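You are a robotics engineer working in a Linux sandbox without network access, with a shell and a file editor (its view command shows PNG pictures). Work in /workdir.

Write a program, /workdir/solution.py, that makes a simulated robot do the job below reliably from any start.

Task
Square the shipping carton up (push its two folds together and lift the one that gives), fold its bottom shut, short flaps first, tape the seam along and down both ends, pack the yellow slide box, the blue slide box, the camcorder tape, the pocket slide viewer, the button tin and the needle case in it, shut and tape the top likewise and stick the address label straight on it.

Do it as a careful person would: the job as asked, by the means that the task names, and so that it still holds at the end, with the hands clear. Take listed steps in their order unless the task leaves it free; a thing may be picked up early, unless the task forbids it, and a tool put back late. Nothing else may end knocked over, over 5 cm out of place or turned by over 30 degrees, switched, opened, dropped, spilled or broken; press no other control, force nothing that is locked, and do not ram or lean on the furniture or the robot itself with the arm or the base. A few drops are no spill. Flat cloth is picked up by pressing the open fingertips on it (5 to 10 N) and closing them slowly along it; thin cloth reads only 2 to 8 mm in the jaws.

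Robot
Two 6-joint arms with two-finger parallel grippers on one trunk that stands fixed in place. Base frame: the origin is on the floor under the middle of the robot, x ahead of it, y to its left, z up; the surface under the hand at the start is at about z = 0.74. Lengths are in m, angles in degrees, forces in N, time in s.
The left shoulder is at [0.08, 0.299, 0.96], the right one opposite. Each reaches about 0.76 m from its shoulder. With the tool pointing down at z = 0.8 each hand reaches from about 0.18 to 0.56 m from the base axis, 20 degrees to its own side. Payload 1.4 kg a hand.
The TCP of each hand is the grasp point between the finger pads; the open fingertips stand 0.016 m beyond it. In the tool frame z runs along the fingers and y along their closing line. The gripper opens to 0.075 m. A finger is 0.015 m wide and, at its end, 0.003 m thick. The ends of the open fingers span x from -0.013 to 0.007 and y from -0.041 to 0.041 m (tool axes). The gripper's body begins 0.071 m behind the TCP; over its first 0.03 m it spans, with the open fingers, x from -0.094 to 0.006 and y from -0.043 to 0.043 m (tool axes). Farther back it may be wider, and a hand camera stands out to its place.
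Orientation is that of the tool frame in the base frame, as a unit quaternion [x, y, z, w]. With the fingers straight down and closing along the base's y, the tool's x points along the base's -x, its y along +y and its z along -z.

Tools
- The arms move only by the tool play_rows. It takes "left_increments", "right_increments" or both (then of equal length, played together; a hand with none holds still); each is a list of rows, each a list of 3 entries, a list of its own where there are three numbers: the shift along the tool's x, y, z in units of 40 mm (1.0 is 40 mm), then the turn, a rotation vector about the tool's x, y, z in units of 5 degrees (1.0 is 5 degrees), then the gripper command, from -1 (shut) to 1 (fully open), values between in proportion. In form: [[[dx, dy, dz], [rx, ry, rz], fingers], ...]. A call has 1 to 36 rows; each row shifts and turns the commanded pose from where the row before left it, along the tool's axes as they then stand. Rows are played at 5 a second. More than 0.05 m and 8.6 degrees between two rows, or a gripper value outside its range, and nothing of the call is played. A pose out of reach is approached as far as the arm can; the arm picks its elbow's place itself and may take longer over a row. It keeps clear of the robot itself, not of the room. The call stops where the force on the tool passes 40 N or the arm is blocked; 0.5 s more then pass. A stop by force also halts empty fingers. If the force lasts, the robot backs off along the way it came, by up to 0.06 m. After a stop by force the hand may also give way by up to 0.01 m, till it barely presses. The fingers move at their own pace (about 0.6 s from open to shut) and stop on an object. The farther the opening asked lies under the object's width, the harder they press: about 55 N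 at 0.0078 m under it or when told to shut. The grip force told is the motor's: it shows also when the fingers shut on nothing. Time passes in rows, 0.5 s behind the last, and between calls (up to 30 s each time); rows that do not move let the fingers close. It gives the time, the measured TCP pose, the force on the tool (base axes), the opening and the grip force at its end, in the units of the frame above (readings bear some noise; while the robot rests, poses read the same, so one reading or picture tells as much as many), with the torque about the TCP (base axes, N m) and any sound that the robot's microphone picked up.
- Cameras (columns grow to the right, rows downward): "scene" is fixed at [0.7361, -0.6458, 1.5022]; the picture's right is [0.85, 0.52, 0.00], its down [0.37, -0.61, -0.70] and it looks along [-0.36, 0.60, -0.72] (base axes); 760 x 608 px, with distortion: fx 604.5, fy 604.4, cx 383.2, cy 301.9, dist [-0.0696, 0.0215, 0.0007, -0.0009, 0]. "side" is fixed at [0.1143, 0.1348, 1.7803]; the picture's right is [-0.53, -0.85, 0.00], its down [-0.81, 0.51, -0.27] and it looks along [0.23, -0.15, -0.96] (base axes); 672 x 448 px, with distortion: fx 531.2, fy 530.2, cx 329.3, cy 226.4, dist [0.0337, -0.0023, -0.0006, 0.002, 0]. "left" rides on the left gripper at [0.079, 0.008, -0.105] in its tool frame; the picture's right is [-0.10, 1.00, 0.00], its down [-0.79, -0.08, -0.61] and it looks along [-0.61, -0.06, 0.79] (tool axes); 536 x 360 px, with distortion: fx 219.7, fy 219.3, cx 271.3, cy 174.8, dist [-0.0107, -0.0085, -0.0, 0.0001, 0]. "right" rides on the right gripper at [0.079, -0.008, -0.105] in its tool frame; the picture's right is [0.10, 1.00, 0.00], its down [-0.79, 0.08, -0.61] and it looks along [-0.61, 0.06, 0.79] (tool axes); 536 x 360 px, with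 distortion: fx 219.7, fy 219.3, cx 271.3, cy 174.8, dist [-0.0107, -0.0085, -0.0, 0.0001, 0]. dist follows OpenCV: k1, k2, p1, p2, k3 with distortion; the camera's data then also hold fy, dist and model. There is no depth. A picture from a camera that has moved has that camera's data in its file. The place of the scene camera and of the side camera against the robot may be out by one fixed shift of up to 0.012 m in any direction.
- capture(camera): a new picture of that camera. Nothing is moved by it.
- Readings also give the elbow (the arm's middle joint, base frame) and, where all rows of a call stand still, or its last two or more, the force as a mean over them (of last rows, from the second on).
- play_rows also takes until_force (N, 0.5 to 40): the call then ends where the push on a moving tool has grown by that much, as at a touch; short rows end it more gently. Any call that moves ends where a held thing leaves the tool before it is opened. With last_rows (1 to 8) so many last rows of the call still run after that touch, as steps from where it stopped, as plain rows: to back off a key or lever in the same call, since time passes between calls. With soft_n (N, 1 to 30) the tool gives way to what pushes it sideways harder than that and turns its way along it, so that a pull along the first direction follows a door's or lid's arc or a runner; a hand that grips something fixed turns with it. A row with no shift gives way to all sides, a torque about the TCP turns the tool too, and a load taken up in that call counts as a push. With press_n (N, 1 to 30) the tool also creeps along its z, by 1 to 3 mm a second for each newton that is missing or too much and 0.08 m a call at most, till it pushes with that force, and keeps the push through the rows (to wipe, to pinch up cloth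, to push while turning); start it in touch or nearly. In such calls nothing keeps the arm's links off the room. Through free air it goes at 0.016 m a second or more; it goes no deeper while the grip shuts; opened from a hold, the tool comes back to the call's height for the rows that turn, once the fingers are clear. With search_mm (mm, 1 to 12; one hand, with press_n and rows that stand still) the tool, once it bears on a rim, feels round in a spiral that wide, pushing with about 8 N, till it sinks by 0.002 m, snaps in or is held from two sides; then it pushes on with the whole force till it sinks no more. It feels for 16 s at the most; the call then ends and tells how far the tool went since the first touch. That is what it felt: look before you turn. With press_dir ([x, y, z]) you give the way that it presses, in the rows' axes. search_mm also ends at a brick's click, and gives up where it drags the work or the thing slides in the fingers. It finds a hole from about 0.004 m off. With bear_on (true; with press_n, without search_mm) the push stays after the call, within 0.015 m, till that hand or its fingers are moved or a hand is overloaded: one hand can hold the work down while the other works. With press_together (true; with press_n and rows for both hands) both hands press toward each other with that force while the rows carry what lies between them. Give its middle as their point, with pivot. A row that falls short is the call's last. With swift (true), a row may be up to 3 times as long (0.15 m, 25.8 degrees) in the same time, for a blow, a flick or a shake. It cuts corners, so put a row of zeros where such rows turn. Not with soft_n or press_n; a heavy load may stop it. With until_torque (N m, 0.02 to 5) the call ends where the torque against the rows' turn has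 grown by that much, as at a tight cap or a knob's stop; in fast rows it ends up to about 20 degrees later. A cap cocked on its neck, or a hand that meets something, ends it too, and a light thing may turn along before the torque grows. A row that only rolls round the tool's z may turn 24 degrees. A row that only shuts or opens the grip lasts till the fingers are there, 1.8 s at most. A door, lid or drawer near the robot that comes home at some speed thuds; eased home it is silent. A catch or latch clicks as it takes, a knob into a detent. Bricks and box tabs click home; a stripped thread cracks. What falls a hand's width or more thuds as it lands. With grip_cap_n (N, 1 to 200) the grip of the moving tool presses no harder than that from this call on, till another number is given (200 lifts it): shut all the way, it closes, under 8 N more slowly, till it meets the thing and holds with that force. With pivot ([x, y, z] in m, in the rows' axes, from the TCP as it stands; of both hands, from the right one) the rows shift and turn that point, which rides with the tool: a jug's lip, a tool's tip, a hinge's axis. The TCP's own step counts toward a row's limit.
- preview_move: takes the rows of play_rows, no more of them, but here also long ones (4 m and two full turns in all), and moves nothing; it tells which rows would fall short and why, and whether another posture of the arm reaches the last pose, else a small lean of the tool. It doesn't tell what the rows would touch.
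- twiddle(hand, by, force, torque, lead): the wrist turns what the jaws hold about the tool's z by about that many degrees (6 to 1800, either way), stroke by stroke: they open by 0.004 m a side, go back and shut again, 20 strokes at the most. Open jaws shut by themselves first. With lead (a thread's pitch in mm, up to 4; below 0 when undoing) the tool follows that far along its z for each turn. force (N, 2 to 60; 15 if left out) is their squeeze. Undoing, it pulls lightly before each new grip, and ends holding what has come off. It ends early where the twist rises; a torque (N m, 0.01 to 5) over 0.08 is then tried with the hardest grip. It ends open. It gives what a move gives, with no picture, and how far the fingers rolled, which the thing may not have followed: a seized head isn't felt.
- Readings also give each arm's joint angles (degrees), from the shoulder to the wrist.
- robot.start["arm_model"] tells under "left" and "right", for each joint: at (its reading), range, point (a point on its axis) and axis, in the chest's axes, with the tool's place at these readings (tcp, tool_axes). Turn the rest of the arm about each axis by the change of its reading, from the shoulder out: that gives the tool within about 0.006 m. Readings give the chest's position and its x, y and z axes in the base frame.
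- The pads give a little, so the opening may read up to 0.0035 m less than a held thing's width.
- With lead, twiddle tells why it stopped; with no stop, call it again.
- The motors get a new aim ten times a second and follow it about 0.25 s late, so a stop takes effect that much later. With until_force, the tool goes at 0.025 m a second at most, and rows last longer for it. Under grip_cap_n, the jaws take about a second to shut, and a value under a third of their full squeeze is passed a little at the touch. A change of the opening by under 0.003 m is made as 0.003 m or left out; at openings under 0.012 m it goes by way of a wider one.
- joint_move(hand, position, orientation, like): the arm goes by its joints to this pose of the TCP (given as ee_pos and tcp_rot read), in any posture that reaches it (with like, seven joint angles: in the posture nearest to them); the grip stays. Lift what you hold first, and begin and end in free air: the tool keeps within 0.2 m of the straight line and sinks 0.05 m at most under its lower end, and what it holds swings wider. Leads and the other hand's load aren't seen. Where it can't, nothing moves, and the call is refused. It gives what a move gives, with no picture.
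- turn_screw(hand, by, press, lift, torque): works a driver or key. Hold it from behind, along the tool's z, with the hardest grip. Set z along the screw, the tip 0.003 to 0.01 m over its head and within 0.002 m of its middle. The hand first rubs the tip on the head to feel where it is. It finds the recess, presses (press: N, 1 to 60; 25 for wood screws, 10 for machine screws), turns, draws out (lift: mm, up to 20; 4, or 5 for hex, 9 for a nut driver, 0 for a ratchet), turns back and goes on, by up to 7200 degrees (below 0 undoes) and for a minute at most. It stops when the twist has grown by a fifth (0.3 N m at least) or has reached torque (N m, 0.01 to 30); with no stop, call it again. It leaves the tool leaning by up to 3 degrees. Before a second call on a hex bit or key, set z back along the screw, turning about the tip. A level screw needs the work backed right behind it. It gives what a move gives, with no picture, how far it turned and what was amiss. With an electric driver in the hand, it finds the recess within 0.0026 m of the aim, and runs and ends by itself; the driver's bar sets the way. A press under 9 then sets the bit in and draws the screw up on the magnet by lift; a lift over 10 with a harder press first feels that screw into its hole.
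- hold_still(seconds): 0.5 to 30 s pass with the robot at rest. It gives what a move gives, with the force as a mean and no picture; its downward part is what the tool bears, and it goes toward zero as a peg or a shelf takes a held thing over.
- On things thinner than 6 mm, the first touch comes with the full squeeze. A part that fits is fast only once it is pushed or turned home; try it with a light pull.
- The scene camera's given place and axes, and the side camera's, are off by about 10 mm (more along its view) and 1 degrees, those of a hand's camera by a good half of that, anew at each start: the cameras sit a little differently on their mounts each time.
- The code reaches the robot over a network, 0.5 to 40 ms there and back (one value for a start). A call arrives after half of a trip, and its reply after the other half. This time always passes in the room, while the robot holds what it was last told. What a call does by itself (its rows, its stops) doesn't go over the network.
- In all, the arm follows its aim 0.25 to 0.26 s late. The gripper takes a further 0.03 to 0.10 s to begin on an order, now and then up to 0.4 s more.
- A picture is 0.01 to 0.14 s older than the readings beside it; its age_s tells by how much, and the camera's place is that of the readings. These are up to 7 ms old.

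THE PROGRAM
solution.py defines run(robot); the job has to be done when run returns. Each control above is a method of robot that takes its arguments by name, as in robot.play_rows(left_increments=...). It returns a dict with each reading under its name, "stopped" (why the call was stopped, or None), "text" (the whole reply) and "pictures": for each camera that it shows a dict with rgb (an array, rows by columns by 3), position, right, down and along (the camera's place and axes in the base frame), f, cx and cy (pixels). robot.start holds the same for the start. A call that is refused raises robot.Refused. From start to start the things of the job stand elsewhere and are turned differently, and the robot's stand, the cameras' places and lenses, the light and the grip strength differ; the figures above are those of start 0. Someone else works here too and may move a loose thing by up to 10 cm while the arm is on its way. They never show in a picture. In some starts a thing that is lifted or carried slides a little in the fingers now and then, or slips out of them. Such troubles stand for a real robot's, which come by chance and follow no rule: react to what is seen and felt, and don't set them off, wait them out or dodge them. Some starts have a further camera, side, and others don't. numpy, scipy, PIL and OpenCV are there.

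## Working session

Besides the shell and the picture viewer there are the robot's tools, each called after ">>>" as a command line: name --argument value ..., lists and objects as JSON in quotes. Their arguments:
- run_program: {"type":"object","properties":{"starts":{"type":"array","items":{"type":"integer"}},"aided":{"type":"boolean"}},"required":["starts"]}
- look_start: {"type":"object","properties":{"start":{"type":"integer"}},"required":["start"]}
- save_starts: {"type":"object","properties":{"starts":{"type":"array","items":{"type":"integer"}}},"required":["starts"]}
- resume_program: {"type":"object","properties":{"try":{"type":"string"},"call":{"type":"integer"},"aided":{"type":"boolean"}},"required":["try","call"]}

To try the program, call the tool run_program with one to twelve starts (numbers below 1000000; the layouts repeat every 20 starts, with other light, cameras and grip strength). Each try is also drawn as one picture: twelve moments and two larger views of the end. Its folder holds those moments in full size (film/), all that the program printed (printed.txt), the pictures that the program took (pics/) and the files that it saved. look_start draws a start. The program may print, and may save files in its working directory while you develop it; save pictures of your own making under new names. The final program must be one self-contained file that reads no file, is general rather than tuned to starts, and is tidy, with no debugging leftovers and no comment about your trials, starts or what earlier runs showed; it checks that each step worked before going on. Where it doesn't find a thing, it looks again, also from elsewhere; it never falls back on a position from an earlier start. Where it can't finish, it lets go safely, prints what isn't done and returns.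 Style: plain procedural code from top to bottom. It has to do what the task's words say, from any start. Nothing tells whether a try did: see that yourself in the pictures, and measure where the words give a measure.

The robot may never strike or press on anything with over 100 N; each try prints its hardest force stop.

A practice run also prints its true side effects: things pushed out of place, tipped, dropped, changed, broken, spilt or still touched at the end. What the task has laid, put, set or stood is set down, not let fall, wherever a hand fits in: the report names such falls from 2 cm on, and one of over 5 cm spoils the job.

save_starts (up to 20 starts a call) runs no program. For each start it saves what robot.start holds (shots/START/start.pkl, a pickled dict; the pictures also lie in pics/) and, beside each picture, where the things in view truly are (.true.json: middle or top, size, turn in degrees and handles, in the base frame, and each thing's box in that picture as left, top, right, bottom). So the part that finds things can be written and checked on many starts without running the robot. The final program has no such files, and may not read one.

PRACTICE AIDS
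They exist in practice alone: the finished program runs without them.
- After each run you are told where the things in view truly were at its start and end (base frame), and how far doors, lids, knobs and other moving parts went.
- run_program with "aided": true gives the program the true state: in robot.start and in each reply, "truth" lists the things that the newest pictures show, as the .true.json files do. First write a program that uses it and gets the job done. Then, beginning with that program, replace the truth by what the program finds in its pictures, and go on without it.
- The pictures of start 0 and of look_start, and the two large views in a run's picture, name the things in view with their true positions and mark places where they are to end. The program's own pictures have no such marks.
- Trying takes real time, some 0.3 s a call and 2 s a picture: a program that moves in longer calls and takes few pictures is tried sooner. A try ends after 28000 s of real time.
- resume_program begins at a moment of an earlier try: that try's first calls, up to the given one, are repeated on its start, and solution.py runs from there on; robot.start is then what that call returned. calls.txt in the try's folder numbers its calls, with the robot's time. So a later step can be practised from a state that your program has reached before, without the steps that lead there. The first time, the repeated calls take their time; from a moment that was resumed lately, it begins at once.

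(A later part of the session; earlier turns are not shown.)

```bash
cd /workdir && sed -n 328,385p src/job.py; cat src/arm.py
```

```text
    go('right', [iron(-0.058, 0.075), S['carton'] @ tip([-0.04, 0.02, 0.15], aim(155, 45, 160))], speed=0.1)


def drag(far):
    """Take the carton by its front flap to where the tape gun has room to go round it."""
    travel('right', S['carton'] @ tip([0.1, -0.07, 0.16], aim(100, 35)))
    ahead = far
    for _ in range(3):
        set_carton(ahead)
        go('left', end_of('front', 46), speed=0.06)
        set_carton(far)
        travel('right', on_front(46, 0.06))
        find_carton({'left': 88, 'right': 88, 'front': 44}, 'right')
        lag = np.r_[(far - S['carton'])[:3, 3], heading(far) - heading(S['carton'])]
        if np.linalg.norm(lag[:2]) < 0.009 and abs(lag[3]) < 2.5:
            break
        ahead = nudged(ahead, np.clip(lag, [-0.025, -0.025, 0, -6], [0.025, 0.025, 0, 6]))


def on_front(a, out=0.004):
    return tip(apply(flap('front', a), [0.04, -out, 0.057]), S['carton'][:3, :3] @ aim(90, 35))


def bend(name, angles, force):
    """Fold the long flap that the left hand holds, bearing down so that the carton does not tip."""
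    go('left', [end_of(name, a) for a in angles], push={'left': -force * Z}, spin=25)
    note(f'{name}{angles[-1]}', 'scene')  #D


def fold_long():
    """The right fingertips keep the front flap down on the short ones while the back flap is folded over them."""
    S['contact']['right'] = TIP
    bend('front', (46,), 7)
    bend('front', (58, 72), 8)
    go('right', shifted(on_front(70), 0, 0, 0.012), speed=0.08, exact=True)
    go('right', on_front(70), speed=0.04)
    move({'left': S['goal']['left'], 'right': on_front(71)}, push={'right': -8 * Z}, least=5)
    note('shared', 'scene')  #D
    relax('left')
    free = shifted(S['goal']['left'], -0.005 * flap('front', 72)[:3, 1])
    go('left', free, opening(0.016), wait=1)
    go('left', drawn_back(free, 0.06), speed=0.1)
    note('alone', 'scene')  #D
    go('right', on_front(90, 0.002), push={'right': -15 * Z}, speed=0.02)
    find_carton({'left': 90, 'right': 90, 'front': 86}, 'left')
    go('left', drawn_back(end_of('front', 75), 0.06), speed=0.08)
    take_flap('left', drawn_back(end_of('back', 0), 0.06), end_of('back', 0))
    bend('back', (14, 28, 46), 6)
    bend('back', (58, 72), 8)
    S['reply'] = S['robot'].hold_still(seconds=6)
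    bend('back', (55, 40), 0)
    let_go('left', gap=0.025)
    go('right', [on_front(65), on_front(55, 0.02)], speed=0.08)
    set_carton(S['carton'], 0.11)
    S['folds'] = {'left': 88, 'right': 88, 'front': 50, 'back': 40}
    travel('right', PARK['right'])




# ---------------------------------------------------------------- moving the arms

MASSES = (0.12, 1.3, 0.85, 0.46, 0.37, 0.7)
FLEX = vec(0.05, 0.068, 0.02, 0.21, 0.18, 0.2)
PLAY = vec(0, 0.2, 0.17, 0.13, 0.12, 0)
DRAG = vec(0.57, 0.065, 0.04, 0.03, 0.14, 0.11)
FRICTION = vec(0.25, 0.6, 0.7, 0.55, 0.4, 0.4)
STIFFNESS = vec(80, 80, 80, 10, 10, 10)
OPEN, SHUT = 1.0, -1.0
S = {}


class Failed(Exception):
    pass


class Slipped(Failed):
    pass


def require(fact, trouble):
    if not fact:
        raise Failed(trouble)


def reading(reply, hand):
    return BASE @ frame(reply[hand + '_ee_pos'], Rot.from_quat(reply[hand + '_tcp_rot']).as_matrix())


def begin(robot):
    S.update(robot=robot, reply=robot.start, mount={}, things={}, solids={}, carried={}, adrift=set())
    S['command'] = {h: reading(robot.start, h) for h in HANDS}
    S['goal'] = {h: reading(robot.start, h) for h in HANDS}
    S['grip'] = {h: OPEN for h in HANDS}
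    S['push'] = {h: np.zeros(3) for h in HANDS}
    S['contact'] = {h: vec(0, 0, 0.016) for h in HANDS}
    S['load'] = {h: (np.zeros(3), np.zeros(3)) for h in HANDS}
    for key in ('offset', 'lead', 'way'):
        S[key] = {h: np.zeros(6) for h in HANDS}


def droop(hand, q):
    """How far the links give under their own weight, unseen by the motors."""
    T, P, A = chain(hand, q)
    middles = np.array([P[1], (P[1] + P[2]) / 2, (P[2] + P[3]) / 2, P[3] * 0.25 + P[4] * 0.75,
                        P[4] + 0.035 * T[:3, 2], P[4] + 0.08 * T[:3, 2]])
    arms = np.array([np.array(MASSES[j:]) @ (middles[j:] - P[j]) for j in range(6)])
    torque = (np.cross(arms, -9.81 * Z) * A).sum(1)
    return FLEX * torque + PLAY * np.tanh(torque / 0.1)


def link_angles(hand):
    """The joint angles behind the gears, but for the encoders' offsets."""
    q = (joints_of(S['reply'], hand) + joints_for(hand, reading(S['reply'], hand))) / 2
    if abs(q - joints_of(S['reply'], hand)).max() > 0.3:
        q = joints_of(S['reply'], hand)
    behind = q - joints_for(hand, S['command'][hand])
    trail = np.clip(behind, -1.5 * FRICTION, 1.5 * FRICTION)
    return q + droop(hand, q) + DRAG * trail + FLEX * STIFFNESS * np.radians(behind - trail)


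def pose(hand):
    return forward(hand, link_angles(hand) + S['offset'][hand])


def width(hand):
    return S['reply'][hand + '_width']


def opening(metres):
    return float(np.clip(metres / 0.0375 - 1, -1, 1))


def between(A, B, share):
    return frame(A[:3, 3] + share * (B[:3, 3] - A[:3, 3]), A[:3, :3] @ turn(rotvec(A[:3, :3].T @ B[:3, :3]), share))


def distance(A, B):
    return np.linalg.norm(A[:3, 3] - B[:3, 3]), np.linalg.norm(rotvec(A[:3, :3].T @ B[:3, :3]))


def play(steps, **options):
    """Send steps of commanded poses and grips as rows, and carry on past those that fall short."""
    hands = list(steps[0])
    for _ in range(12 + len(steps) // 30):
        rows, last = [], {h: (S['command'][h], None) for h in hands}
        for step in steps:
            far, angle = np.max([distance(last[h][0], step[h][0]) for h in hands], 0)
            parts = int(max(far / 0.049, angle / 8.5)) + 1
            rows += [{h: (between(last[h][0], step[h][0], (k + 1) / parts), step[h][1]) for h in hands} for k in range(parts)]
            last = step
        increments = {h + '_increments': [] for h in hands}
        for h in hands:
            for A, (B, grip) in zip([S['command'][h]] + [row[h][0] for row in rows], [row[h] for row in rows[:36]]):
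                by = inverse(A) @ B
                increments[h + '_increments'].append([(by[:3, 3] / 0.04).tolist(), (rotvec(by[:3, :3]) / 5).tolist(), grip])
        S['reply'] = S['robot'].play_rows(**increments, **options)
        short = re.search(r'(left|right) hand out of reach\D*(\d+).*?short by ([\d.]+) m', S['reply']['text'])
        played, stopped = int(short[2]) if short else 36, S['reply']['stopped']
        steps = rows[played:]
        for h in hands:
            S['command'][h], S['grip'][h] = rows[:played][-1][h]
            if stopped:
                anchor(h)
        if stopped:
            return stopped
        if short:
            hand, by = short[1], float(short[3])
            S['command'][hand] = shifted(S['command'][hand], by * unit((reading(S['reply'], hand) - S['command'][hand])[:3, 3]))
            S['adrift'].add(hand)
            require(by < 0.06, f'the {hand} arm is at the end of its reach')
        if not steps:
            return None
    raise Failed('an arm keeps falling short of its way')


def anchor(hand):
    """Note that the robot has made the measured pose its commanded one."""
    S['command'][hand], S['lead'][hand], S['way'][hand] = reading(S['reply'], hand), np.zeros(6), np.zeros(6)
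    S['goal'][hand], S['push'][hand] = pose(hand), np.zeros(3)
    S['adrift'].discard(hand)


def regain(hand):
    """After a row that fell short, the commanded pose is only roughly known until a joint move sets it."""
    now = S['reply']
    try:
        S['reply'] = S['robot'].joint_move(hand=hand, position=now[hand + '_ee_pos'], orientation=now[hand + '_tcp_rot'],
                                           like=now[hand + '_joint angles'])
    except S['robot'].Refused:
        return
    anchor(hand)


def give(hand, q, force, at):
    """The degrees by which the joints' aims must lead for the hand to push with the force at a point of the tool."""
    T, P, A = chain(hand, q)
    return (np.cross(apply(T, at) - P, force) * A).sum(1) * (np.degrees(1 / STIFFNESS) + FLEX)


def move(paths, speed=0.2, spin=36.0, grip=None, push=None, wait=0, least=1, **options):
    """Take the hands together through their lists of true poses."""
    paths = {h: [p] if isinstance(p, np.ndarray) and p.ndim == 2 else list(p) for h, p in paths.items()}
    legs = max(len(p) for p in paths.values())
    paths = {h: [S['goal'][h]] + p + p[-1:] * (legs - len(p)) for h, p in paths.items()}
    steps, last = [], {h: joints_for(h, S['goal'][h]) for h in paths}
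    push = {h: np.asarray((push or {}).get(h, np.zeros(3)), float) for h in paths}
    for leg in range(legs):
        far, angle = np.max([distance(p[leg], p[leg + 1]) for p in paths.values()], 0)
        count = int(max(least, np.ceil(5 * far / speed - 0.05), np.ceil(5 * angle / spin - 0.05)))
        for i in range(count):
            steps.append({})
            for h, p in paths.items():
                q = joints_for(h, between(p[leg], p[leg + 1], (i + 1) / count))
                if np.any(q < LIMITS[:, 0] - 8) or np.any(q > LIMITS[:, 1] + 8) or q[2] < -76:
                    raise Failed(f'the {h} arm cannot reach a pose on its way (joints {q.round()})')
                S['way'][h] = np.clip(S['way'][h] + (q - last[h]) / 0.4, -1, 1)
                force = S['push'][h] + (push[h] - S['push'][h]) * (leg + (i + 1) / count) / legs
                motor = (q - S['offset'][h] - droop(h, q) + S['lead'][h] + FRICTION * S['way'][h]
                         + give(h, q, force, S['contact'][h]) + give(h, q, *S['load'][h]))
                last[h], motor = q, np.clip(motor, LIMITS[:, 0] + 0.5, LIMITS[:, 1] - 0.5)
                steps[-1][h] = forward(h, motor), (grip or {}).get(h, S['grip'][h])
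    for h, p in paths.items():
        S['goal'][h], S['push'][h] = p[-1], push[h]
    stopped = play(steps + steps[-1:] * wait, **options)
    if stopped and 'left the tool' in stopped and not S['carried']:
        return move({h: p[-1] for h, p in paths.items()}, speed, spin, grip, push, wait, least, **options)
    for h in list(S['carried']):
        if stopped:
            fingers(h, SHUT)
        if width(h) < 0.012:
            unload(h)
            print('    SLIPPED', h)  #D
            raise Slipped(f'something slipped out of the {h} hand')
    return stopped


def unload(hand):
    S['carried'].pop(hand, None)
    S['load'][hand] = np.zeros(3), np.zeros(3)


def settle(hands, within=0.0015, tries=5):
    """Take out what the soft joints fall short of the goal."""
    for _ in range(tries):
        short = {h: S['goal'][h][:3, 3] - pose(h)[:3, 3] for h in hands}
        off = [h for h in hands if np.any(abs(short[h]) > within)]
        if not off:
            return
        for h in off:
            beyond = shifted(S['goal'][h], np.clip(short[h], -0.008, 0.008))
            S['lead'][h] = S['lead'][h] + joints_for(h, beyond) - joints_for(h, S['goal'][h])
        move({h: S['goal'][h] for h in off})


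def force_for(hand, lead):
    """The force at the hand's point of contact that comes of the joints' aims leading by these degrees."""
    T, P, A = chain(hand, joints_for(hand, pose(hand)))
    unit_leads = np.cross(A, apply(T, S['contact'][hand]) - P) * (np.degrees(1 / STIFFNESS) + FLEX)[:, None]
    return np.linalg.lstsq(unit_leads / FRICTION[:, None], lead / FRICTION, rcond=None)[0]


def pushing(hand):
    """The force with which the hand pushes, by how far its joints trail their aims."""
    q = joints_for(hand, reading(S['reply'], hand))
    return force_for(hand, joints_for(hand, S['command'][hand]) - q - give(hand, q, *S['load'][hand]))


def track(paths, most=16.0, **options):
    """Take the hands pose by pose against a resistance, each time making up for what they fell short."""
    paths = {h: [p] if isinstance(p, np.ndarray) and p.ndim == 2 else list(p) for h, p in paths.items()}
    for k in range(max(len(p) for p in paths.values())):
        stopped = move({h: p[min(k, len(p) - 1)] for h, p in paths.items()}, **options)
        if stopped:
            return stopped
        for h in paths:
            pressed = S['push'][h] / (np.linalg.norm(S['push'][h]) + 1e-9)
            beyond = apply(pose(h), S['contact'][h]) - apply(S['goal'][h], S['contact'][h])
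            wanted = shifted(S['goal'][h], pressed * max(pressed @ beyond, -0.012))
            lead = S['lead'][h] + 0.9 * (joints_for(h, wanted) - joints_for(h, pose(h)))
            S['lead'][h] = lead * min(1, most / (np.linalg.norm(force_for(h, lead)) + 1e-9))
    return None


def go(hand, path, grip=None, exact=False, **options):
    stopped = move({hand: path}, grip=None if grip is None else {hand: grip}, **options)
    if exact and not stopped:
        settle([hand])
    return stopped


def fingers(hand, grip, **options):
    return play([{hand: (S['command'][hand], grip)}] * 2, **options)


def relax(hand):
    S['lead'][hand] = np.zeros(6)


def shifted(T, *by):
    return frame(T[:3, 3] + np.ravel(by), T[:3, :3])


def tip(point, R, at=(0, 0, 0.016)):
    """The pose that has the fingertips, or another spot of the tool, at the point."""
    return frame(np.asarray(point) - R @ at, R)


def swing(goals, grip=None, **options):
    """Go through free air by the joints' shortest way."""
    paths = {}
    for h, T in goals.items():
        a, b = joints_for(h, S['goal'][h]), joints_for(h, T)
        paths[h] = a, b
    count = int(max(abs(b - a).max() for a, b in paths.values()) / 14) + 1
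    return move({h: [forward(h, q) for q in np.linspace(a, b, count + 1)[1:]] for h, (a, b) in paths.items()},
                grip=grip, **options)


# ---------------------------------------------------------------- keeping clear

PARK = {h: frame([0.27, 0.30 * SIDE[h], 1.07], aim(0, 25)) for h in HANDS}
STAND = [(frame([0, 0, 0.77]), (0.165, 0.42, 0.075)), (frame([0, 0, 1.1]), (0.035, 0.035, 0.4)),
         (frame([0.5, 0, 0.649]), (0.5, 1, 0.1))]


def balls(hand, q, gap):
    """Middles and radii of balls that stand for the arm, its hand with the jaws so far apart, and its load."""
    T, P, A = chain(hand, q)
    tool = [(x, s * (gap / 2 + y), z, r) for x, y, z, r in (
        (0, 0, 0.011, 0.005), (-0.004, 0.002, -0.004, 0.008), (-0.008, 0.004, -0.022, 0.012),
        (-0.006, 0.012, -0.052, 0.015), (-0.03, 0.008, -0.045, 0.014), (-0.056, 0.012, -0.06, 0.015)) for s in (-1, 1)]
    tool += [(x, y, -0.086, 0.019) for x in (-0.01, -0.044, -0.078) for y in (-0.03, 0, 0.03)]
    tool += [(0.079, 0.008 * SIDE[hand], -0.11, 0.021), (0.045, 0, -0.12, 0.01), (0.015, 0, -0.13, 0.01),
             (-0.044, 0, -0.125, 0.033), *S['carried'].get(hand, ())]
    tool = np.array(tool)
    elbow, wrist, middle, up = P[..., 2, :], P[..., 3, :], P[..., 4, :], A[..., 4, :]
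    arm = np.stack([*np.linspace(elbow, wrist, 7), *np.linspace(P[..., 1, :], elbow, 6)[1:-1], middle, middle + 0.06 * up,
                    (wrist + middle) / 2 + 0.035 * up], -2)
    tips = tool[:, :3] @ np.swapaxes(T[..., :3, :3], -1, -2) + T[..., None, :3, 3]
    return np.concatenate([tips, arm], -2), np.r_[tool[:, 3], np.full(14, 0.038)]


def apart(first, second):
    (a, ra), (b, rb) = first, second
    squares = (a * a).sum(-1)[..., None] + (b * b).sum(-1)[..., None, :] - 2 * a @ np.swapaxes(b, -1, -2)
    return (np.sqrt(abs(squares)) - ra[:, None] - rb).min((-1, -2))


def room(spheres, solids, skip=0):
    """How far the balls, but for the first few, are from the boxes (frame, half sizes)."""
    least = np.ones(spheres[0].shape[:-2])
    for T, half in solids:
        out = abs((spheres[0] - T[:3, 3]) @ T[:3, :3]) - half
        gaps = np.linalg.norm(np.maximum(out, 0), axis=-1) + np.minimum(out.max(-1), 0) - spheres[1]
        least = np.minimum(least, gaps[..., skip:].min(-1))
    return least


def route(hand, goal, gap):
    """Poses that lead to the goal by the joints, as high and far round as it takes to keep clear."""
    mate = HANDS[hand == 'left']
    other = balls(mate, joints_for(mate, S['goal'][mate]), width(mate))
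    a, b = joints_for(hand, S['goal'][hand]), joints_for(hand, goal)

    def raised(q, by):
        return np.clip(q + by * vec(0, -0.7, -0.3, 0.6, 0, 0), LIMITS[:, 0] + 4, LIMITS[:, 1] - 4) if by else q

    def cost(p, q):
        far = abs((q - p) * vec(1, 1, 1, 0.6, 0.5, 0.3)).max()
        swept = balls(hand, np.linspace(p, q, int(far / 2) + 2), gap)
        free = np.minimum(apart(swept, other), room(swept, STAND + list(S['solids'].values())))
        return far * (1 + np.mean((np.maximum(0.03 - free, 0) / 0.01) ** 3)) + 2

    nodes = [a, b] + [raised(q, by) for q in (a, b, (a + b) / 2) for by in (8, 20, 36)] + [joints_for(hand, PARK[hand])]
    routes, done = {0: (0.0, [0])}, set()
    while 1 not in done:
        i = min(routes.keys() - done, key=routes.get)
        done.add(i)
        for j in set(range(len(nodes))) - done if i != 1 else ():
            routes[j] = min(routes.get(j, (np.inf, [])), (routes[i][0] + cost(nodes[i], nodes[j]), routes[i][1] + [j]))
    stops = [nodes[i] for i in routes[1][1]]
    return [forward(hand, k) for p, q in zip(stops, stops[1:]) for k in np.linspace(p, q, int(abs(q - p).max() / 14) + 2)[1:]]


def travel(hand, goal, grip=None):
    """Go through free air; where something is met on the way, rise and go on from there."""
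    if hand in S['adrift']:
        regain(hand)
    relax(hand)
    for _ in range(3):
        gap = max(width(hand), 0 if grip is None else (grip + 1) * 0.0375)
        if not go(hand, route(hand, goal, gap), grip, speed=0.22, spin=40):
            return
        go(hand, shifted(S['goal'][hand], 0, 0, 0.025), speed=0.08)
    raise Failed(f'something is in the way of the {hand} arm')


def shortage(share):
    return 3 * np.maximum(1 - share, 0) ** 2


def merit(hand, paths, solids, gap=0.0):
    """What each of many paths (path, step, 4, 4) is worth by the reach and the room that it leaves."""
    swept = balls(hand, joints_for(hand, paths), gap)
    free = np.minimum(room(swept, solids), room(swept, STAND, 6)).min(1)
    return -shortage(margin(hand, paths).min(1) / 12) - shortage((free + 0.004) / 0.012)
```

```bash
cd /workdir && cat src/find.py
```

```text
# ---------------------------------------------------------------- fitting shapes to pictures

WARM = vec(0, 0.5, 0.85)


def clear_of(picture, spheres):
    """Mask of the pixels that the balls leave free."""
    rows, columns = picture['rgb'].shape[:2]
    pixels = np.stack(np.meshgrid(np.arange(2, columns, 4), np.arange(2, rows, 4)), -1)
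    rays = bearings(picture, pixels) @ picture['T'][:3, :3].T
    free = np.ones(len(rays), bool)
    for middles, radii in spheres:
        to = middles - picture['T'][:3, 3]
        beyond = (to * to).sum(1) - radii ** 2
        free &= (rays @ to[beyond > 0].T < np.sqrt(beyond[beyond > 0])).all(1)
    free = cv2.erode(free.reshape(pixels.shape[:2]).astype(np.uint8), np.ones((3, 3), np.uint8))
    return cv2.resize(free, (columns, rows), interpolation=cv2.INTER_NEAREST)


def tones(rgb):
    """Lightness and two hues, in which shade and colour cast are mere shifts."""
    return np.log(np.asarray(rgb, np.float32) + 20) @ np.float32([[0.33, 1.5, 0], [0.34, -1.5, 1.5], [0.33, 0, -1.5]])


def prepared(picture):
    """The picture with its tones and with the mask of what the arms leave free."""
    picture = dict(picture, T=camera_place(picture, S['offset'], S['mount']))
    arms = [balls(h, picture['joints'][h] + S['offset'][h], picture['gaps'][h]) for h in HANDS]
    return dict(picture, tones=cv2.GaussianBlur(tones(picture['rgb']), (0, 0), 0.7), clear=clear_of(picture, arms))


def views(*hands):
    return [prepared(look(camera)) for camera in ('scene', *hands)]


def hidden(faces, eye, points):
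    behind, rays = np.zeros(len(points), bool), points - eye
    for face in faces:
        sides = np.roll(face, -1, 0) - face
        normal = unit(np.cross(sides[0], sides[1]))
        share = (face[0] - eye) @ normal / (rays @ normal + 1e-12)
        inward = np.cross(normal, sides) / np.linalg.norm(sides, axis=1, keepdims=True)
        within = (eye + share[:, None] * rays) @ inward.T - (face * inward).sum(1)
        behind |= (within > 0).all(1) & (share > 0) & ((1 - share) * np.linalg.norm(rays, axis=1) > 0.004)
    return behind


def ticks(faces):
    """Matrices that make of the faces' corners the two ends of short pieces of their sides."""
    sizes = [len(face) for face in faces]
    corners, first = np.vstack(faces), np.eye(sum(sizes))
    second = first[np.concatenate([np.roll(np.arange(end - n, end), -1) for n, end in zip(sizes, np.cumsum(sizes))])]
    lines = [np.linspace(a, b, int(np.linalg.norm((b - a) @ corners) / 0.018) + 2) for a, b in zip(first, second)]
    return np.vstack([line[:-1] for line in lines]), np.vstack([line[1:] for line in lines])


def edges_beside(picture, a, b, reach):
    """How well the picture shows an edge at 61 steps across each piece from a to b, and the steps in pixels."""
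    u, v = project(picture, a), project(picture, b)
    scale = picture['f'] / apply(inverse(picture['T']), a)[:, 2:]
    step = (v - u)[:, ::-1] * [1, -1] / np.linalg.norm(v - u, axis=1, keepdims=True) * scale * reach / 30
    pixels = np.linspace(u, v, 8, axis=1)[:, 1:-1, None] + np.arange(-32, 33)[:, None] * step[:, None, None]
    across = cv2.remap(picture['tones'], pixels.reshape(-1, 65, 2).astype(np.float32), None, cv2.INTER_CUBIC,
                       borderMode=cv2.BORDER_REPLICATE).reshape(-1, 6, 65, 3).mean(1)
    slope = np.linalg.norm(across[:, 2:] - across[:, :-2], axis=2) / (2 * scale * reach / 30)
    crest = (slope[:, 1:-1] > slope[:, 2:]) & (slope[:, 1:-1] >= slope[:, :-2])
    return crest * (slope ** 2 / (slope ** 2 + 0.04 ** 2))[:, 1:-1], step


def fit(shape, spread, pictures, reaches=(0.03, 0.012, 0.006), guess=0):
    """The changes, of about the given spread, by which the shape's faces lie best on the pictures' edges."""
    spread, x, chance = np.array(spread, float), np.zeros(len(spread)), np.random.default_rng(0)
    first, second = ticks(shape(guess + x))
    for reach in reaches:
        faces = shape(guess + x * spread)
        a, b = first @ np.vstack(faces), second @ np.vstack(faces)
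        middles = (a + b) / 2
        moved = (first + second) / 2 @ [np.vstack(shape(guess + (x + 0.01 * e) * spread)) for e in np.eye(len(x))]
        tables, slopes, weights = [], [], []
        for p in pictures:
            seen = np.all([sample(p, end[None], p['clear'])[0] for end in (a, b)], 0)
            seen &= ~hidden(faces, p['T'][:3, 3], middles) & (np.linalg.norm(project(p, a) - project(p, b), axis=1) > 2)
            if seen.any():
                table, step = edges_beside(p, a[seen], b[seen], reach)
                shifts = project(p, moved[:, seen]) - project(p, middles[seen])
                tables.append(table)
                slopes.append(100 * (shifts * step).sum(2) / (step * step).sum(1))
                weights.append(np.minimum(1, 0.25 / np.linalg.norm(middles[seen] - p['T'][:3, 3], axis=1)))
        if not tables:
            return guess + x * spread, 0.0
        table, slopes, weights = np.vstack(tables), np.hstack(slopes), np.concatenate(weights)
        near = np.exp(-0.5 * ((np.arange(-40, 41)[:, None] - np.arange(-30, 31)) / (2 + 0.018 / reach)) ** 2)
        table = (table[:, None] * near).max(2) * weights[:, None] / (weights.sum() + 3)
        best = x[None]
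        for size in np.geomspace(1.3, 0.08, 12) * reach / reaches[0]:
            steps = chance.normal(0, size, (500, len(x))) * (chance.random((500, len(x))) < 0.5)
            tried = np.vstack([best, best[chance.integers(len(best), size=500)] + steps])
            support = table[np.arange(len(table)), np.clip((tried - x) @ slopes + 40.5, 0, 80).astype(int)].sum(1)
            order = np.argsort(0.002 * (tried ** 2).sum(1) - support)[:25]
            best = tried[order]
        x = best[0]
    return guess + x * spread, support[order[0]]


def card_in(picture):
    """Where the scene picture shows card (1) or wood (-1), at a quarter of its size; card is the pinker."""
    off = cv2.resize(picture['tones'], None, fx=0.25, fy=0.25, interpolation=cv2.INTER_AREA) - S['wood']['scene']
    pink, brown = off @ (0.01, 1, -0.6), abs(off @ WARM) < 0.22
    pink -= np.percentile(pink[brown], 35)
    card = np.where(brown & (pink < 0.11), np.clip((pink - 0.019) / 0.012, -1, 1), -0.15 * (off @ WARM < 0))
    return card * cv2.resize(picture['clear'], card.shape[::-1], interpolation=cv2.INTER_NEAREST)


def outline(scenes, T, faces, reach=0.14):
    """The nudge of the frame by which its faces cover most card, and the share of card before and after."""
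    card, best = np.clip(sum(card_in(p) for p in scenes), -1, 1), np.zeros(4)

    def enclosed(by):
        hull = cv2.convexHull(project(scenes[0], apply(nudged(T, by), np.vstack(faces))).astype(np.int32) - 1)
        return card[cv2.fillConvexPoly(np.zeros(card.shape, np.uint8), hull, 1, shift=2) > 0]

    for step, far, yaws in ((0.035, reach, (-25, 0, 25)), (0.012, 0.024, (-10, 0, 10)), (0.004, 0.008, (-4, 0, 4))):
        shifts = grid(-far - 0.001, far, -far - 0.001, far, 0, step).reshape(-1, 3)
        best = max((best + [*shift, yaw] for shift in shifts for yaw in yaws), key=lambda by: enclosed(by).sum())
    return best, *(enclosed(by).sum() / (enclosed(best).size + 1) for by in (0 * best, best))


def nudged(T, by):
    """The frame shifted by three lengths and turned about the vertical."""
    return frame(T[:3, 3] + by[:3], turn(Z, by[3]) @ T[:3, :3])


def rigid(faces, T):
    return lambda by: [apply(nudged(T, by), face) for face in faces]


def spot(name, pictures, area):
    """Where in the area the thing's colours fit best, as seen from above, and how well."""
    faces, colours = zip(*LOOKS[name])
    plan = grid(*area, LEVELS[name] + faces[0][0, 2], 0.003)
    seen, total = 0, 1e-9
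    for p in pictures:
        rays = p['T'][:3, 3] - plan
        weight = sample(p, plan, p['clear']) * (rays[..., 2] ** 4 * p['f'] / np.linalg.norm(rays, axis=2) ** 5) ** 2
        seen, total = seen + weight[..., None] * (sample(p, plan, p['tones']) - S['wood'][p['name']]), total + weight
    seen = (seen / total[..., None]).astype(np.float32)
    others = [solid for other, solid in S['solids'].items() if other != name]
    vacant = room((grid(*area, BOARD + 0.008, 0.003)[..., None, :], np.zeros(1)), others) > 0
    half, found = int(np.linalg.norm(np.vstack(faces)[:, :2], axis=1).max() / 0.003) + 3, []
    for yaw in range(-180, 180, 10):
        paint = np.full((8 * half + 4, 8 * half + 4, 3), WOOD, np.uint8)
        for face, colour in zip(faces, colours):
            cv2.fillConvexPoly(paint, (4 * half + 2 - (face @ turn(Z, yaw).T)[:, 1::-1] / 0.00075).astype(np.int32), colour)
        pattern = tones(cv2.resize(paint, None, fx=0.25, fy=0.25, interpolation=cv2.INTER_AREA)) - tones(WOOD)
        cover = cv2.dilate((abs(pattern).max(2) > 0.01).astype(np.float32), np.ones((3, 3)))
        alike = sum(cv2.filter2D(seen[..., k], -1, pattern[..., k]) for k in range(3))
        alike *= 2 * vacant / (cv2.filter2D((seen * seen).sum(2), -1, cover) + (pattern * pattern).sum())
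        found.append((alike.max(), *plan.reshape(-1, 3)[alike.argmax(), :2], LEVELS[name], yaw))
    return placed(*max(found)[1:]), max(found)[0]


# ---------------------------------------------------------------- finding the things

BENCH = (0.1, 0.68, -0.82, 0.72)


def set_thing(name, T):
    S['things'][name] = T
    S['solids'][name] = T @ BULK[name][0], BULK[name][1]


def locate(name, pictures, area=BENCH):
    """Note where the pictures show the thing, and tell whether they do."""
    T, score = spot(name, pictures, area)
    by, support = fit(rigid([face for face, _ in LOOKS[name]], T), (0.004, 0.004, 0.002, 6), pictures, (0.012, 0.006))
    saw(name, pictures, nudged(T, by), score, support)  #D
    found = score > 0.5 and score + support > 1.1
    if found:
        set_thing(name, nudged(T, by))
    return found


def find(name, hand):
    """Look for the thing round its last place; failing that, all over the bench and from elsewhere."""
    x, y = S['things'][name][:2, 3]
    return locate(name, views(hand), (x - 0.22, x + 0.22, y - 0.22, y + 0.22)) or locate(name, look_round(hand))


def look_round(hand, spots=((0.25, 0.3, 0), (0.4, 0.24, 4))):
    """Pictures from above the hand's side of the bench."""
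    pictures = []
    for x, y, lean in spots:
        travel(hand, frame([x, S['middle'] - 0.08 * (hand == 'right') + y * SIDE[hand], 0.99], aim(0, lean)))
        pictures.append(look(hand))
    travel(hand, PARK[hand])
    return [prepared(p) for p in pictures + [look('scene')]]


def find_all(pictures):
    """Find the things, beginning with the survey's pictures, and give the flat carton's frame."""
    pictures, wood = [prepared(p) for p in pictures if p['name'] != 'side'], grid(0.17, 0.55, -0.45, 0.35, BOARD, 0.01)
    S['wood'] = {name: np.median(np.vstack([sample(p, wood, p['tones'])[sample(p, wood, p['clear']) > 0]
                                            for p in pictures if p['name'] == name]), 0) for name in ('scene', *HANDS)}
    scenes = pictures[-1:]
    for aside in (frame([0.24, -0.5, 1.02], aim(-45, 15)), frame([0.38, 0, 1.1], aim(45, 35)), PARK['right'], None):
        by, _, share = outline(scenes, frame(0.3 * X), flat_faces(), 0.315)
        if share > 0.7 or aside is None:
            break
        travel('right', aside)
        scenes.append(prepared(look('scene')))
    require(share > 0.3, 'the flat carton is nowhere to be seen')
    by, support = fit(rigid(flat_faces(), np.eye(4)), (0.01, 0.01, 0.004, 3), pictures, guess=by + [0.3, 0, 0, 0])
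    saw('flat', pictures[-1:], placed(*by), share, support)  #D
    S['middle'] = by[1]
    S['solids']['wall'] = frame([0.3, by[1] + 0.65, 1]), (1, 0.1, 1)
    closer = {hand: [p for p in pictures if p['name'] == hand] + look_round(hand) for hand in HANDS}
    for name in LOOKS:
        hand = 'left' if name in GOODS else 'right'
        require(locate(name, closer[hand]) or locate(name, look_round(hand, ((0.3, 0.1, 10), (0.33, 0.36, 5)))),
                f'the {name} is nowhere to be seen')
    M = levelling()
    shift_frame(M)
    for name, T in S['things'].items():
        set_thing(name, placed(*apply(M, T[:3, 3]), heading(T)))
    return placed(*apply(M, [*by[:2], BOARD])[:2], 0, by[3])


def levelling():
    """The small move that brings the things, as seen, to the heights that they have on a level bench."""
    pivot = vec(0.35, S['middle'], BOARD)
    x, y, z = np.array([T[:3, 3] - [*pivot[:2], LEVELS[name]] for name, T in S['things'].items()]).T
    c = least_squares(lambda c: np.r_[(c[0] + c[1] * x + c[2] * y - z) / 0.001, c[1:] / 0.02], np.zeros(3), loss='soft_l1').x
    print('level', c[0], np.degrees(c[1:]), (z - c[0] - c[1] * x - c[2] * y) * 1000)  #D
    return frame(pivot, turn([-c[2], c[1], 0], np.degrees(1))) @ frame(-pivot - c[0] * Z)


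def moved(pictures, T, faces):
    """Roughly how far the carton is from where it should be, if its outline clearly says so."""
    by, before, after = outline(pictures[:1], T, faces)
    if after > max(0.35, before + 0.2): print('    MOVED', by, before, after)  #D
    return by * (after > max(0.35, before + 0.2))


def find_flat(flat):
    """The frame of the carton that lies flat or a little open; its skew is noted."""
    pictures = views(*HANDS)

    def shape(by):
        lift = np.sin(np.radians(abs(by[4]))) * Z + (1 - np.cos(np.radians(by[4]))) * Y
        return [apply(nudged(flat, by), face + np.outer(np.minimum(LONG - face[:, 1], 2 * WIDE), lift))
                for face in flat_faces()]

    far = moved(pictures, flat, flat_faces())
    by, support = max((fit(shape, (0.012, 0.012, 0.002, 3, 5), pictures, guess=np.r_[far, a]) for a in (1, 16)),
                      key=lambda found: found[1])
    S['skew'] = abs(by[4]) - 88
    seen_flat(pictures, shape(by), by, support)  #D
    return nudged(flat, by[:4] * [1, 1, 0, 1])


def set_carton(C, reach=HIGH + FLAP):
    S['carton'] = C
    S['solids']['carton'] = (C @ frame([0, 0, (reach - HIGH - FLAP) / 2]), (LONG, WIDE, (reach + HIGH + FLAP) / 2))


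def find_carton(folds, *hands, doubt=4, pictures=None):
    """Note the carton's place and skew, and give its flaps' folds; those that are expected are passed in."""
    C, pictures, upper = S['carton'], pictures or views(*hands), vec(*[folds.get(name, 0) for name in HINGES])
    spread = [0.015, 0.015, 0.002, 7, 0.3 if S['turned'] else doubt, *np.where((upper > 5) & (upper < 85), 10, 3)]

    def shape(by):
        return [apply(nudged(C, by), face) for face in carton_faces(S['skew'] + by[4], upper + by[5:], 90 * S['turned'])]

    by, support = fit(shape, spread, pictures)
    far = moved(pictures, C, carton_faces(S['skew'], upper, 90 * S['turned']))
    if far.any():
        by, support = max((by, support), fit(shape, spread, pictures, guess=np.r_[far, np.zeros(5)]), key=lambda found: found[1])
    S['skew'] += by[4]
    set_carton(nudged(C, by[:4] * [1, 1, 0, 1]), HIGH + FLAP * np.cos(np.radians(upper.min())))
    seen_carton(pictures, C, by, upper, support)  #D
    require(support > 0.25, 'the carton is not as it should be')
    return dict(zip(HINGES, upper + by[5:]))


def find_gun_in_hand():
    """The hand's hold on the gun, which may have slid and swung between the pads."""
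    del S['carried']['right']
    H, faces = pose('right'), [face for face, _ in LOOKS['tape gun']]

    def slid(by):
        return frame(by[:3], turn([0, by[3], by[4]], 1)) @ inverse(S['gun hold'])

    pictures = [prepared(look('right'))]
    by, support = fit(lambda by: [apply(H @ slid(by), face) for face in faces], (0.005, 0.001, 0.004, 4, 1), pictures)
    seen_gun(pictures, H @ slid(by), by, support)  #D
    return inverse(slid(by))


def untaped(pictures):
    """The places along the seam and down both ends, unrolled, where no picture shows tape."""
    bare = []
    told = []  #D
    for s in (-0.15, -0.125, *np.linspace(-0.1, 0.1, 11), 0.125, 0.15):
        down = max(abs(s) - 0.112, 0)
        points = apply(S['carton'], [(np.clip(s, -0.112, 0.112), y, 0.05 - down) for y in (-0.011, 0.011, -0.048, 0.048)])
        normal, redder = S['carton'][:3, :3] @ (np.sign(s) * X if down else Z), 0
        for p in pictures:
            if unit(p['T'][:3, 3] - points[0]) @ normal > 0.2 and sample(p, points[None], p['clear']).all():
                hue = sample(p, points[None], p['tones'])[0] @ WARM
                redder = max(redder, hue[:2].min() - hue[2:].mean())
        if redder < 0.15:
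            bare.append(s)
        told.append(redder)  #D
    keep('tape', pictures, [apply(S['carton'], f) for f in carton_faces(S['skew'], [90] * 4, 90 * S['turned'])]); print(NSNAP[0] - 1, 'TAPE', (100 * np.array(told)).round().astype(int))  #D
    return bare
```

```bash
cd /workdir && for s in 308 412 513 720 1105 1201 1307 1409 1511 1615 1716 1819; do echo "== $s"; grep -h TAPE runs/071_start$s/log.txt | sed 's/  */ /g'; done
```

```text
== 308
56 TAPE [53 54 66 61 58 53 46 46 47 54 54 52 52 9 4]
67 TAPE [58 56 62 57 52 49 43 38 40 40 41 37 52 15 9]
78 TAPE [63 63 62 56 51 46 40 40 40 42 40 40 40 16 11]
== 412
64 TAPE [66 63 72 68 65 60 55 55 58 61 63 65 66 45 44]
136 TAPE [63 61 65 63 57 54 49 54 57 62 61 61 62 60 54]
== 513
72 TAPE [66 70 69 65 60 52 49 45 39 37 37 36 37 24 18]
143 TAPE [57 64 61 55 55 51 49 48 48 47 48 46 48 25 32]
== 720
80 TAPE [70 69 65 63 63 60 54 53 52 53 54 52 52 5 3]
91 TAPE [71 71 66 61 56 52 53 56 55 54 54 52 51 0 0]
102 TAPE [72 73 62 55 50 52 54 54 51 51 51 52 50 0 0]
== 1105
64 TAPE [66 63 67 60 65 65 62 43 41 41 44 47 48 29 27]
136 TAPE [61 58 60 58 58 58 54 46 47 49 52 50 47 57 53]
== 1201
56 TAPE [68 68 71 66 63 58 56 55 56 53 53 52 51 12 10]
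67 TAPE [70 71 73 68 65 59 54 54 52 53 53 51 50 13 19]
78 TAPE [73 72 69 63 58 55 56 58 54 55 52 50 48 2 15]
== 1307
72 TAPE [64 62 64 60 57 52 48 49 51 55 57 61 65 22 20]
143 TAPE [59 60 61 57 54 50 46 50 55 57 57 57 55 54 53]
== 1409
75 TAPE [63 63 48 60 57 57 52 49 46 54 51 49 47 4 5]
86 TAPE [66 63 37 67 63 61 60 54 50 46 51 50 46 14 15]
97 TAPE [67 63 39 67 64 62 60 56 54 47 42 49 49 0 1]
168 TAPE [60 61 47 59 55 52 48 53 53 52 51 45 45 20 26]
== 1511
72 TAPE [63 64 70 65 62 58 52 47 44 46 46 48 48 14 20]
83 TAPE [66 66 66 69 69 69 67 46 41 40 40 42 43 16 13]
94 TAPE [66 66 71 62 59 54 49 44 40 40 42 42 43 8 10]
166 TAPE [56 57 62 59 57 53 49 50 51 49 50 48 49 24 26]
== 1615
74 TAPE [62 59 59 58 54 56 55 55 52 55 55 51 50 26 24]
147 TAPE [58 57 62 55 55 55 57 51 52 49 53 49 53 30 48]
== 1716
72 TAPE [67 64 65 68 69 71 45 42 38 35 38 39 40 21 19]
== 1819
83 TAPE [64 65 74 73 52 47 45 42 36 38 37 38 39 14 24]
94 TAPE [65 64 74 60 51 48 47 42 39 38 39 39 40 18 20]
```

```bash
cd /workdir && cat src/dbg.py src/aid.py; cat src/model.py
```

```text
import pickle,base64,zlib,time
np.set_printoptions(precision=3,suppress=True,linewidth=200)
say=print; T0=time.time()
def print(*a):
    with open('log.txt','a') as f: say(*a,file=f)
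class Counter:
    def __init__(s,robot,n): s.r=robot; s.n=n; s.start=robot.start; s.Refused=robot.Refused; s.truth={}
    def __getattr__(s,k):
        def f(**a):
            if s.n>1900 or time.time()-T0>4200: raise SystemExit('budget')
            out=getattr(s.r,k)(**a); s.n+=1
            if out.get('stopped'): print('  STOP',s.n,out['stopped'][:200])
            for line in out['text'].split('\n'):
                if any(w in line for w in ('sound','short','heard','note')): print('  TXT',s.n,line[:200])
            if k=='capture':
                for t in out.get('truth',[]): s.truth[t['name']]=t
            return out
        return f
def check(name):
    S['base']=BASE; S['nsnap']=NSNAP[0]
    pickle.dump(({k:v for k,v in S.items() if k!='robot'},S['robot'].n),open(f'ck_{name}.pkl','wb'))
    print('CHECK',name,S['robot'].n,'t',S['reply']['t'],'wall',round(time.time()-T0))
NSNAP=[0]
def snap(name,cams=('scene','side'),say=True):
    S['robot'].truth={}; out=[]
    for c in cams:
        out.append(look(c))
    T=S['robot'].truth
    pickle.dump((out,T,{h:pose(h) for h in HANDS},{k:v for k,v in S['reply'].items() if k not in('pictures','truth')}),open(f'snap_{NSNAP[0]:03d}_{name}.pkl','wb'))
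    if say:
        c=T.get('shipping carton',{})
        print(NSNAP[0],name,c.get('centre'),c.get('yaw'),c.get('tilt'),angles(T))
    S['robot'].truth={}
    NSNAP[0]+=1
    return T
def tell(*hands):
    for h in hands:
        P=pose(h); G=S['goal'][h]
        print('   ',h,P[:3,3],'err',((P[:3,3]-G[:3,3])*1000).round(1),rotvec(P[:3,:3]@G[:3,:3].T).round(1),'F',S['reply'][h+'_ft_force'],'w',width(h))
NAMES={}
def start(robot,todo):
    names='cal tube stood folded taped upright packed folded2 taped2 label home'.split(); NAMES.update(zip([t for t,_ in todo],names))
    st=start_state(robot); return todo[names.index(st)+1 if st else 0:names.index(LAST or 'home')+1]
def failed(e):
    import traceback; print('FAILED',e,[f.name for f in traceback.extract_tb(e.__traceback__)][1:]); note('failed','scene','left','right')
def start_state(robot):
    if STATE is None:
        begin(Counter(robot,0)); S['truth0']={t['name']:t for t in robot.start.get('truth',[])}
        return None
    st,n,STAGE=min(pickle.loads(zlib.decompress(base64.b64decode(STATE))),key=lambda s:abs(s[0]['reply']['t']-robot.start['t'])/1000+sum(abs(np.subtract(s[0]['reply'][k],robot.start[k])).sum() for k in('left_ee_pos','right_ee_pos')))
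    BASE[:]=st.get('base',np.eye(4)); NSNAP[0]=st.get('nsnap',0)
    begin(robot); S.update(st); S['robot']=Counter(robot,n)
    S.setdefault('push',{h:np.zeros(3) for h in HANDS})
    S.setdefault('load',{h:(np.zeros(3),np.zeros(3)) for h in HANDS})
    return STAGE
def force(h,at=None):
    at=S['contact'][h] if at is None else at
    q=joints_for(h,reading(S['reply'],h)); T,P,A=chain(h,q+S['offset'][h])
    tau=np.radians(joints_for(h,S['command'][h])-q-give(h,q,*S['load'][h]))*STIFFNESS
    J=np.cross(A,apply(T,at)-P); w=1/(np.radians(FRICTION)*STIFFNESS)
    return np.linalg.lstsq(J*w[:,None],tau*w,rcond=None)[0].round(1)
def tf(*hands):
    print('     ',*[f"{h[0]} {apply(pose(h),S['contact'][h])} e{((apply(pose(h),S['contact'][h])-apply(S['goal'][h],S['contact'][h]))*1000).round().astype(int)} f{force(h)}" for h in hands])
def part(T,n):
    t=T.get('shipping carton '+n); return None if t is None else np.array(t['centre'])
def parts(T):
    print('     ',' '.join(''.join(w[0] for w in n.split()[2:])+str(t['centre']) for n,t in T.items() if 'now' in t))
def model_parts(th,flap):
    c,s=np.cos(np.radians(th)),np.sin(np.radians(th)); out={}
    walls={'front':(vec(-.075*c,-.075*s,0),Y,.048),'back':(vec(.075*c,.075*s,0),-Y,.048),'right':(vec(.11,0,0),vec(-s,c,0),.044),'left':(vec(-.11,0,0),vec(s,-c,0),.044)}
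    for n,(p,inw,h) in walls.items():
        out[n+' wall']=p
        for e,sg in(('bottom',1),('top',-1)):
            a=np.radians(flap.get(f'{n} {e} flap',0)); out[f'{n} {e} flap']=p+sg*Z*(h+.0375*np.cos(a))+inw*.0375*np.sin(a)
    return out
def true_carton(T,guess,th=90):
    obs={n[16:]:np.array(t['centre']) for n,t in T.items() if n.startswith('shipping carton ') and 'now' in t}
    if 'shipping carton' in T: obs['front wall']=np.array(T['shipping carton']['centre'])
    fl={n[16:]:t['now'] for n,t in T.items() if 'now' in t}
    th=fl.get('left wall',fl.get('right wall',180-fl.get('back wall',180-th))); M=model_parts(th,fl)
    def un(x): return frame(guess[:3,3]+x[:3],turn(x[3:],57.3)@guess[:3,:3])
    r=least_squares(lambda x:np.r_[np.ravel([apply(un(x),M[n])-p for n,p in obs.items()]),x*1e-3],np.zeros(6)); C=un(r.x)
    ('    carton',C[:3,3],'x',C[:3,0],'z',C[:3,2],'head %.1f th %.0f res %.4f'%(np.degrees(np.arctan2(C[1,0],C[0,0])),th,abs(r.fun).max()))
    return C,th
def note(name,*cams):
    if cams: snap(name,cams)
    else: print(name)
    print('     ',*[f"{h[0]} {apply(pose(h),S['contact'][h])} e{((apply(pose(h),S['contact'][h])-apply(S['goal'][h],S['contact'][h]))*1000).round().astype(int)} f{force(h).round().astype(int)} w{width(h)*1000:.1f}" for h in HANDS])
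def mark(name): check(name+'%d'%S['turned'])
def rolled(step):
    C=S['carton']; print('   roll',np.round(step,3),(apply(inverse(C)@pose('right'),S['contact']['right'])*1000).round(),(C[:3,:3].T@force('right')).round(1))
def keep(name,pics,faces):
    T=dict(S['robot'].truth); S['robot'].truth={}
    if len(pics)<7:
        pickle.dump(([{k:v for k,v in p.items() if k!='tones'} for p in pics],T,{h:pose(h) for h in HANDS},{k:v for k,v in S['reply'].items() if k not in('pictures','truth')},faces,{k:S.get(k) for k in('carton','skew','turned','wood','gun hold','things')}),open(f'snap_{NSNAP[0]:03d}_{name.split()[-1]}.pkl','wb'))
    NSNAP[0]+=1; return T
def saw(name,pics,G,*scores):
    T=keep(name,pics,[apply(G,f) for f in ([f for f,_ in LOOKS[name]] if name in LOOKS else flat_faces())]) if len(pics)<7 else S['robot'].truth
    t=T.get({'tape gun':'red tape gun','flat':'shipping carton'}.get(name,name))
    print(NSNAP[0]-1,name,G[:3,3],'%.0f'%heading(G),np.round(scores,2),*(('vs truth',((G[:3,3]-t['centre'])*1000).round(),round((heading(G)-t['yaw']+45)%90-45),'tilt',t['tilt']) if t else ()))
def angles(T): return ' '.join(''.join(w[0] for w in n.split()[2:])+'=%d'%t['now'] for n,t in sorted(T.items()) if 'now' in t and abs(t['now'])>1)
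def seen_carton(pics,C0,by,upper,support):
    C=S['carton']; T=keep('carton',pics,[apply(shifted(C,0,0,by[2]),f) for f in carton_faces(S['skew'],upper+by[5:],90*S['turned'])]); F=frame([0,0,0],turn(X,180*S['turned'])); tr=''
    if sum('now' in t for t in T.values())>2:
        mid=C@frame((turn(Z,S['skew'])@Y-Y)*WIDE); B=true_carton(T,mid@F,90+S['skew'])[0]@F
        tr='vs truth %s %.1f tilt %.0f'%(((mid-B)[:3,3]*1000).round(),heading(C)-heading(B),np.linalg.norm(rotvec(B[:3,:3]@C[:3,:3].T)[:2]))
    print(NSNAP[0]-1,'carton',C[:3,3],'%.1f'%heading(C),'by',(by[:3]*1000).round(),'%.1f'%by[3],'th %.0f'%(90+S['skew']),(upper+by[5:]).round(),'s%.2f'%support,tr,angles(T))
def seen_gun(pics,G,by,support):
    saw('tape gun',pics,G,support); print('    slid',(by[:3]*1000).round(),by[3:].round(1))
def seen_flat(pics,faces,by,support):
    T=keep('flat',pics,faces); print(NSNAP[0]-1,'flat by',(by[:3]*1000).round(),by[3:].round(1),'s%.2f'%support,T.get('shipping carton',{}).get('centre'),angles(T))


# ---------------------------------------------------------------- the things of the job

BOARD = 0.749
TIP = vec(0, 0, 0.016)

# The carton's frame is in its middle, with x along the seam and z toward the flaps in hand.
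LONG, WIDE, HIGH, FLAP = 0.11, 0.075, 0.048, 0.075
HINGES = {'left': frame([-LONG, 0, 0.044], turn(Z, -90)), 'right': frame([LONG, 0, 0.044], turn(Z, 90)),
          'front': frame([0, -WIDE, HIGH]), 'back': frame([0, WIDE, HIGH], turn(Z, 180))}
CREASED, FOLDED = dict.fromkeys(HANDS, 60), dict.fromkeys(HINGES, 90)
ON_FLAPS, ON_SIDE, ON_BOTTOM = BOARD + 0.124, BOARD + 0.077, BOARD + 0.05
LYING = np.array([-Y, Z, -X]).T

# The gun's frame has x from the handle to the nose and z out of its upper side.
ROLLER = vec(0.141, -0.050, 0)
TURNING_GRIP = frame([-0.045, -0.0176, 0], aim(0, 0))
TAPING_GRIP = frame([-0.041, -0.0176, 0], aim(0, 6, 180))
GUN_BALLS = np.array([(x, -0.0176, 0, 0.02) for x in (-0.138, -0.105, -0.075)]
                     + [(0.038, 0.01, 0, 0.053), (0.12, -0.035, 0, 0.032)])

# Sizes of the goods in the order of packing, each with its place: row, the hand's lean, and what it is laid on.
GOODS = {'pocket slide viewer': ((0.056, 0.060, 0.034), 1, 36, None),
         'button tin': ((0.054, 0.054, 0.026), -1, 36, None),
         'yellow slide box': ((0.075, 0.054, 0.030), 1, 8, None),
         'blue slide box': ((0.075, 0.054, 0.030), -1, 8, None),
         'camcorder tape': ((0.075, 0.053, 0.018), 0.6, 8, 'yellow slide box'),
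         'needle case': ((0.080, 0.030, 0.020), -1, 8, 'blue slide box')}


def crease(name, skew):
    """Frame of a flap's crease when the short walls are off square by the skew, the front wall staying put."""
    T = HINGES[name]
    aside = (turn(Z, skew) @ Y - Y) * (T[1, 3] + WIDE)
    return frame(T[:3, 3] + aside, turn(Z, skew * (name in HANDS)) @ T[:3, :3])


def flap(name, angle=0):
    """Frame of a flap folded in by the angle: x along its crease, y out of its inner face."""
    return S['carton'] @ crease(name, S['skew']) @ frame([0, 0, 0], turn(X, -angle))


def heading(T):
    return angle_of(T[1, 0], T[0, 0])


def placed(x, y, z, yaw):
    return frame([x, y, z], turn(Z, yaw))


def rectangle(x0, x1, y0, y1, z):
    return np.array([[x0, y0, z], [x1, y0, z], [x1, y1, z], [x0, y1, z]])


def carton_faces(skew, upper, lower):
    """Walls and flaps of the carton, with the upper flaps folded in the order of HINGES and the lower ones alike."""
    faces = []
    for name, fold in zip(HINGES, upper):
        T, w = crease(name, skew), WIDE if name in HANDS else LONG
        card = rectangle(0.002 - w, w - 0.002, 0, FLAP, 0.002)
        faces += [apply(T, rectangle(-w, w, -2 * T[2, 3], 0, 0.002) @ turn(X, -90)),
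                  apply(T, card @ turn(X, fold - 90)), apply(T, card @ turn(X, lower - 90)) * [1, 1, -1]]
    return faces


def flat_faces():
    """The upper side of the flat carton, in a frame on the floor under the middle of its lower long wall."""
    faces = [rectangle(*x, *y, 0) for h, y in ((0.044, (-0.038, 0.108)), (HIGH, (-0.258, -0.042)))
             for x in ((h, h + FLAP), (-h - FLAP, -h), (-h, h))]
    return [face + np.outer(BOARD + np.interp(face[:, 1], [-0.04, 0.11], [0.012, 0.007]), Z) for face in faces]


def disc(x, y, z, radius):
    return vec(x, y, z) + turn(Z, np.arange(0, 360, 20)) @ (1.015 * radius * X)


def labelled(size, colour, a, b):
    x, y, z = np.array(size) / 2
    return [(rectangle(-x, x, -y, y, z), colour), (rectangle(-a, a, -b, b, z), PAPER)]


# The upper sides of the things, in the colours that they have beside such wood.
WOOD, PAPER, RED, SLATE = (178, 140, 94), (222, 215, 198), (195, 75, 68), (68, 68, 68)
LOOKS = {'yellow slide box': labelled((0.075, 0.054, 0.030), (235, 195, 65), 0.03, 0.015),
         'blue slide box': labelled((0.075, 0.054, 0.030), (65, 90, 145), 0.03, 0.015),
         'camcorder tape': labelled((0.075, 0.053, 0.018), SLATE, 0.0305, 0.015),
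         'needle case': labelled((0.080, 0.030, 0.020), (72, 118, 72), 0.033, 0.0085),
         'button tin': [(disc(0, 0, 0.013, 0.027), (170, 62, 58)), (disc(0, 0, 0.013, 0.0205), PAPER)],
         'pocket slide viewer': [(rectangle(-0.028, 0.028, -0.03, 0.03, 0.017), PAPER),
                                 (rectangle(-0.021, 0.021, -0.023, 0.008, 0.017), (55, 58, 60)),
                                 (rectangle(-0.026, 0.026, 0.0175, 0.0205, 0.017), SLATE)],
         'tape gun': [(disc(0.038, 0.01, 0.024, 0.053), (205, 135, 65)), (disc(0.038, 0.01, 0.024, 0.0365), RED),
                      (rectangle(-0.153, -0.02, -0.0286, -0.0066, 0.0135), RED), (disc(0.141, -0.05, 0.025, 0.012), SLATE)],
         'address label': [(rectangle(-0.025, 0.083, -0.058, 0.058, 0), (85, 85, 85)),
                           (rectangle(-0.057, 0.057, -0.038, 0.038, 0), (235, 230, 225))]}
LEVELS = {name: BOARD + size[2] / 2 for name, (size, *_) in GOODS.items()} | {'tape gun': 0.778, 'address label': 0.824}
BULK = ({name: (np.eye(4), vec(*size) / 2) for name, (size, *_) in GOODS.items()}
        | {'tape gun': (np.eye(4), (0.154, 0.063, 0.029)), 'address label': (frame([0.013, 0, -0.04]), (0.07, 0.058, 0.04))})
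```

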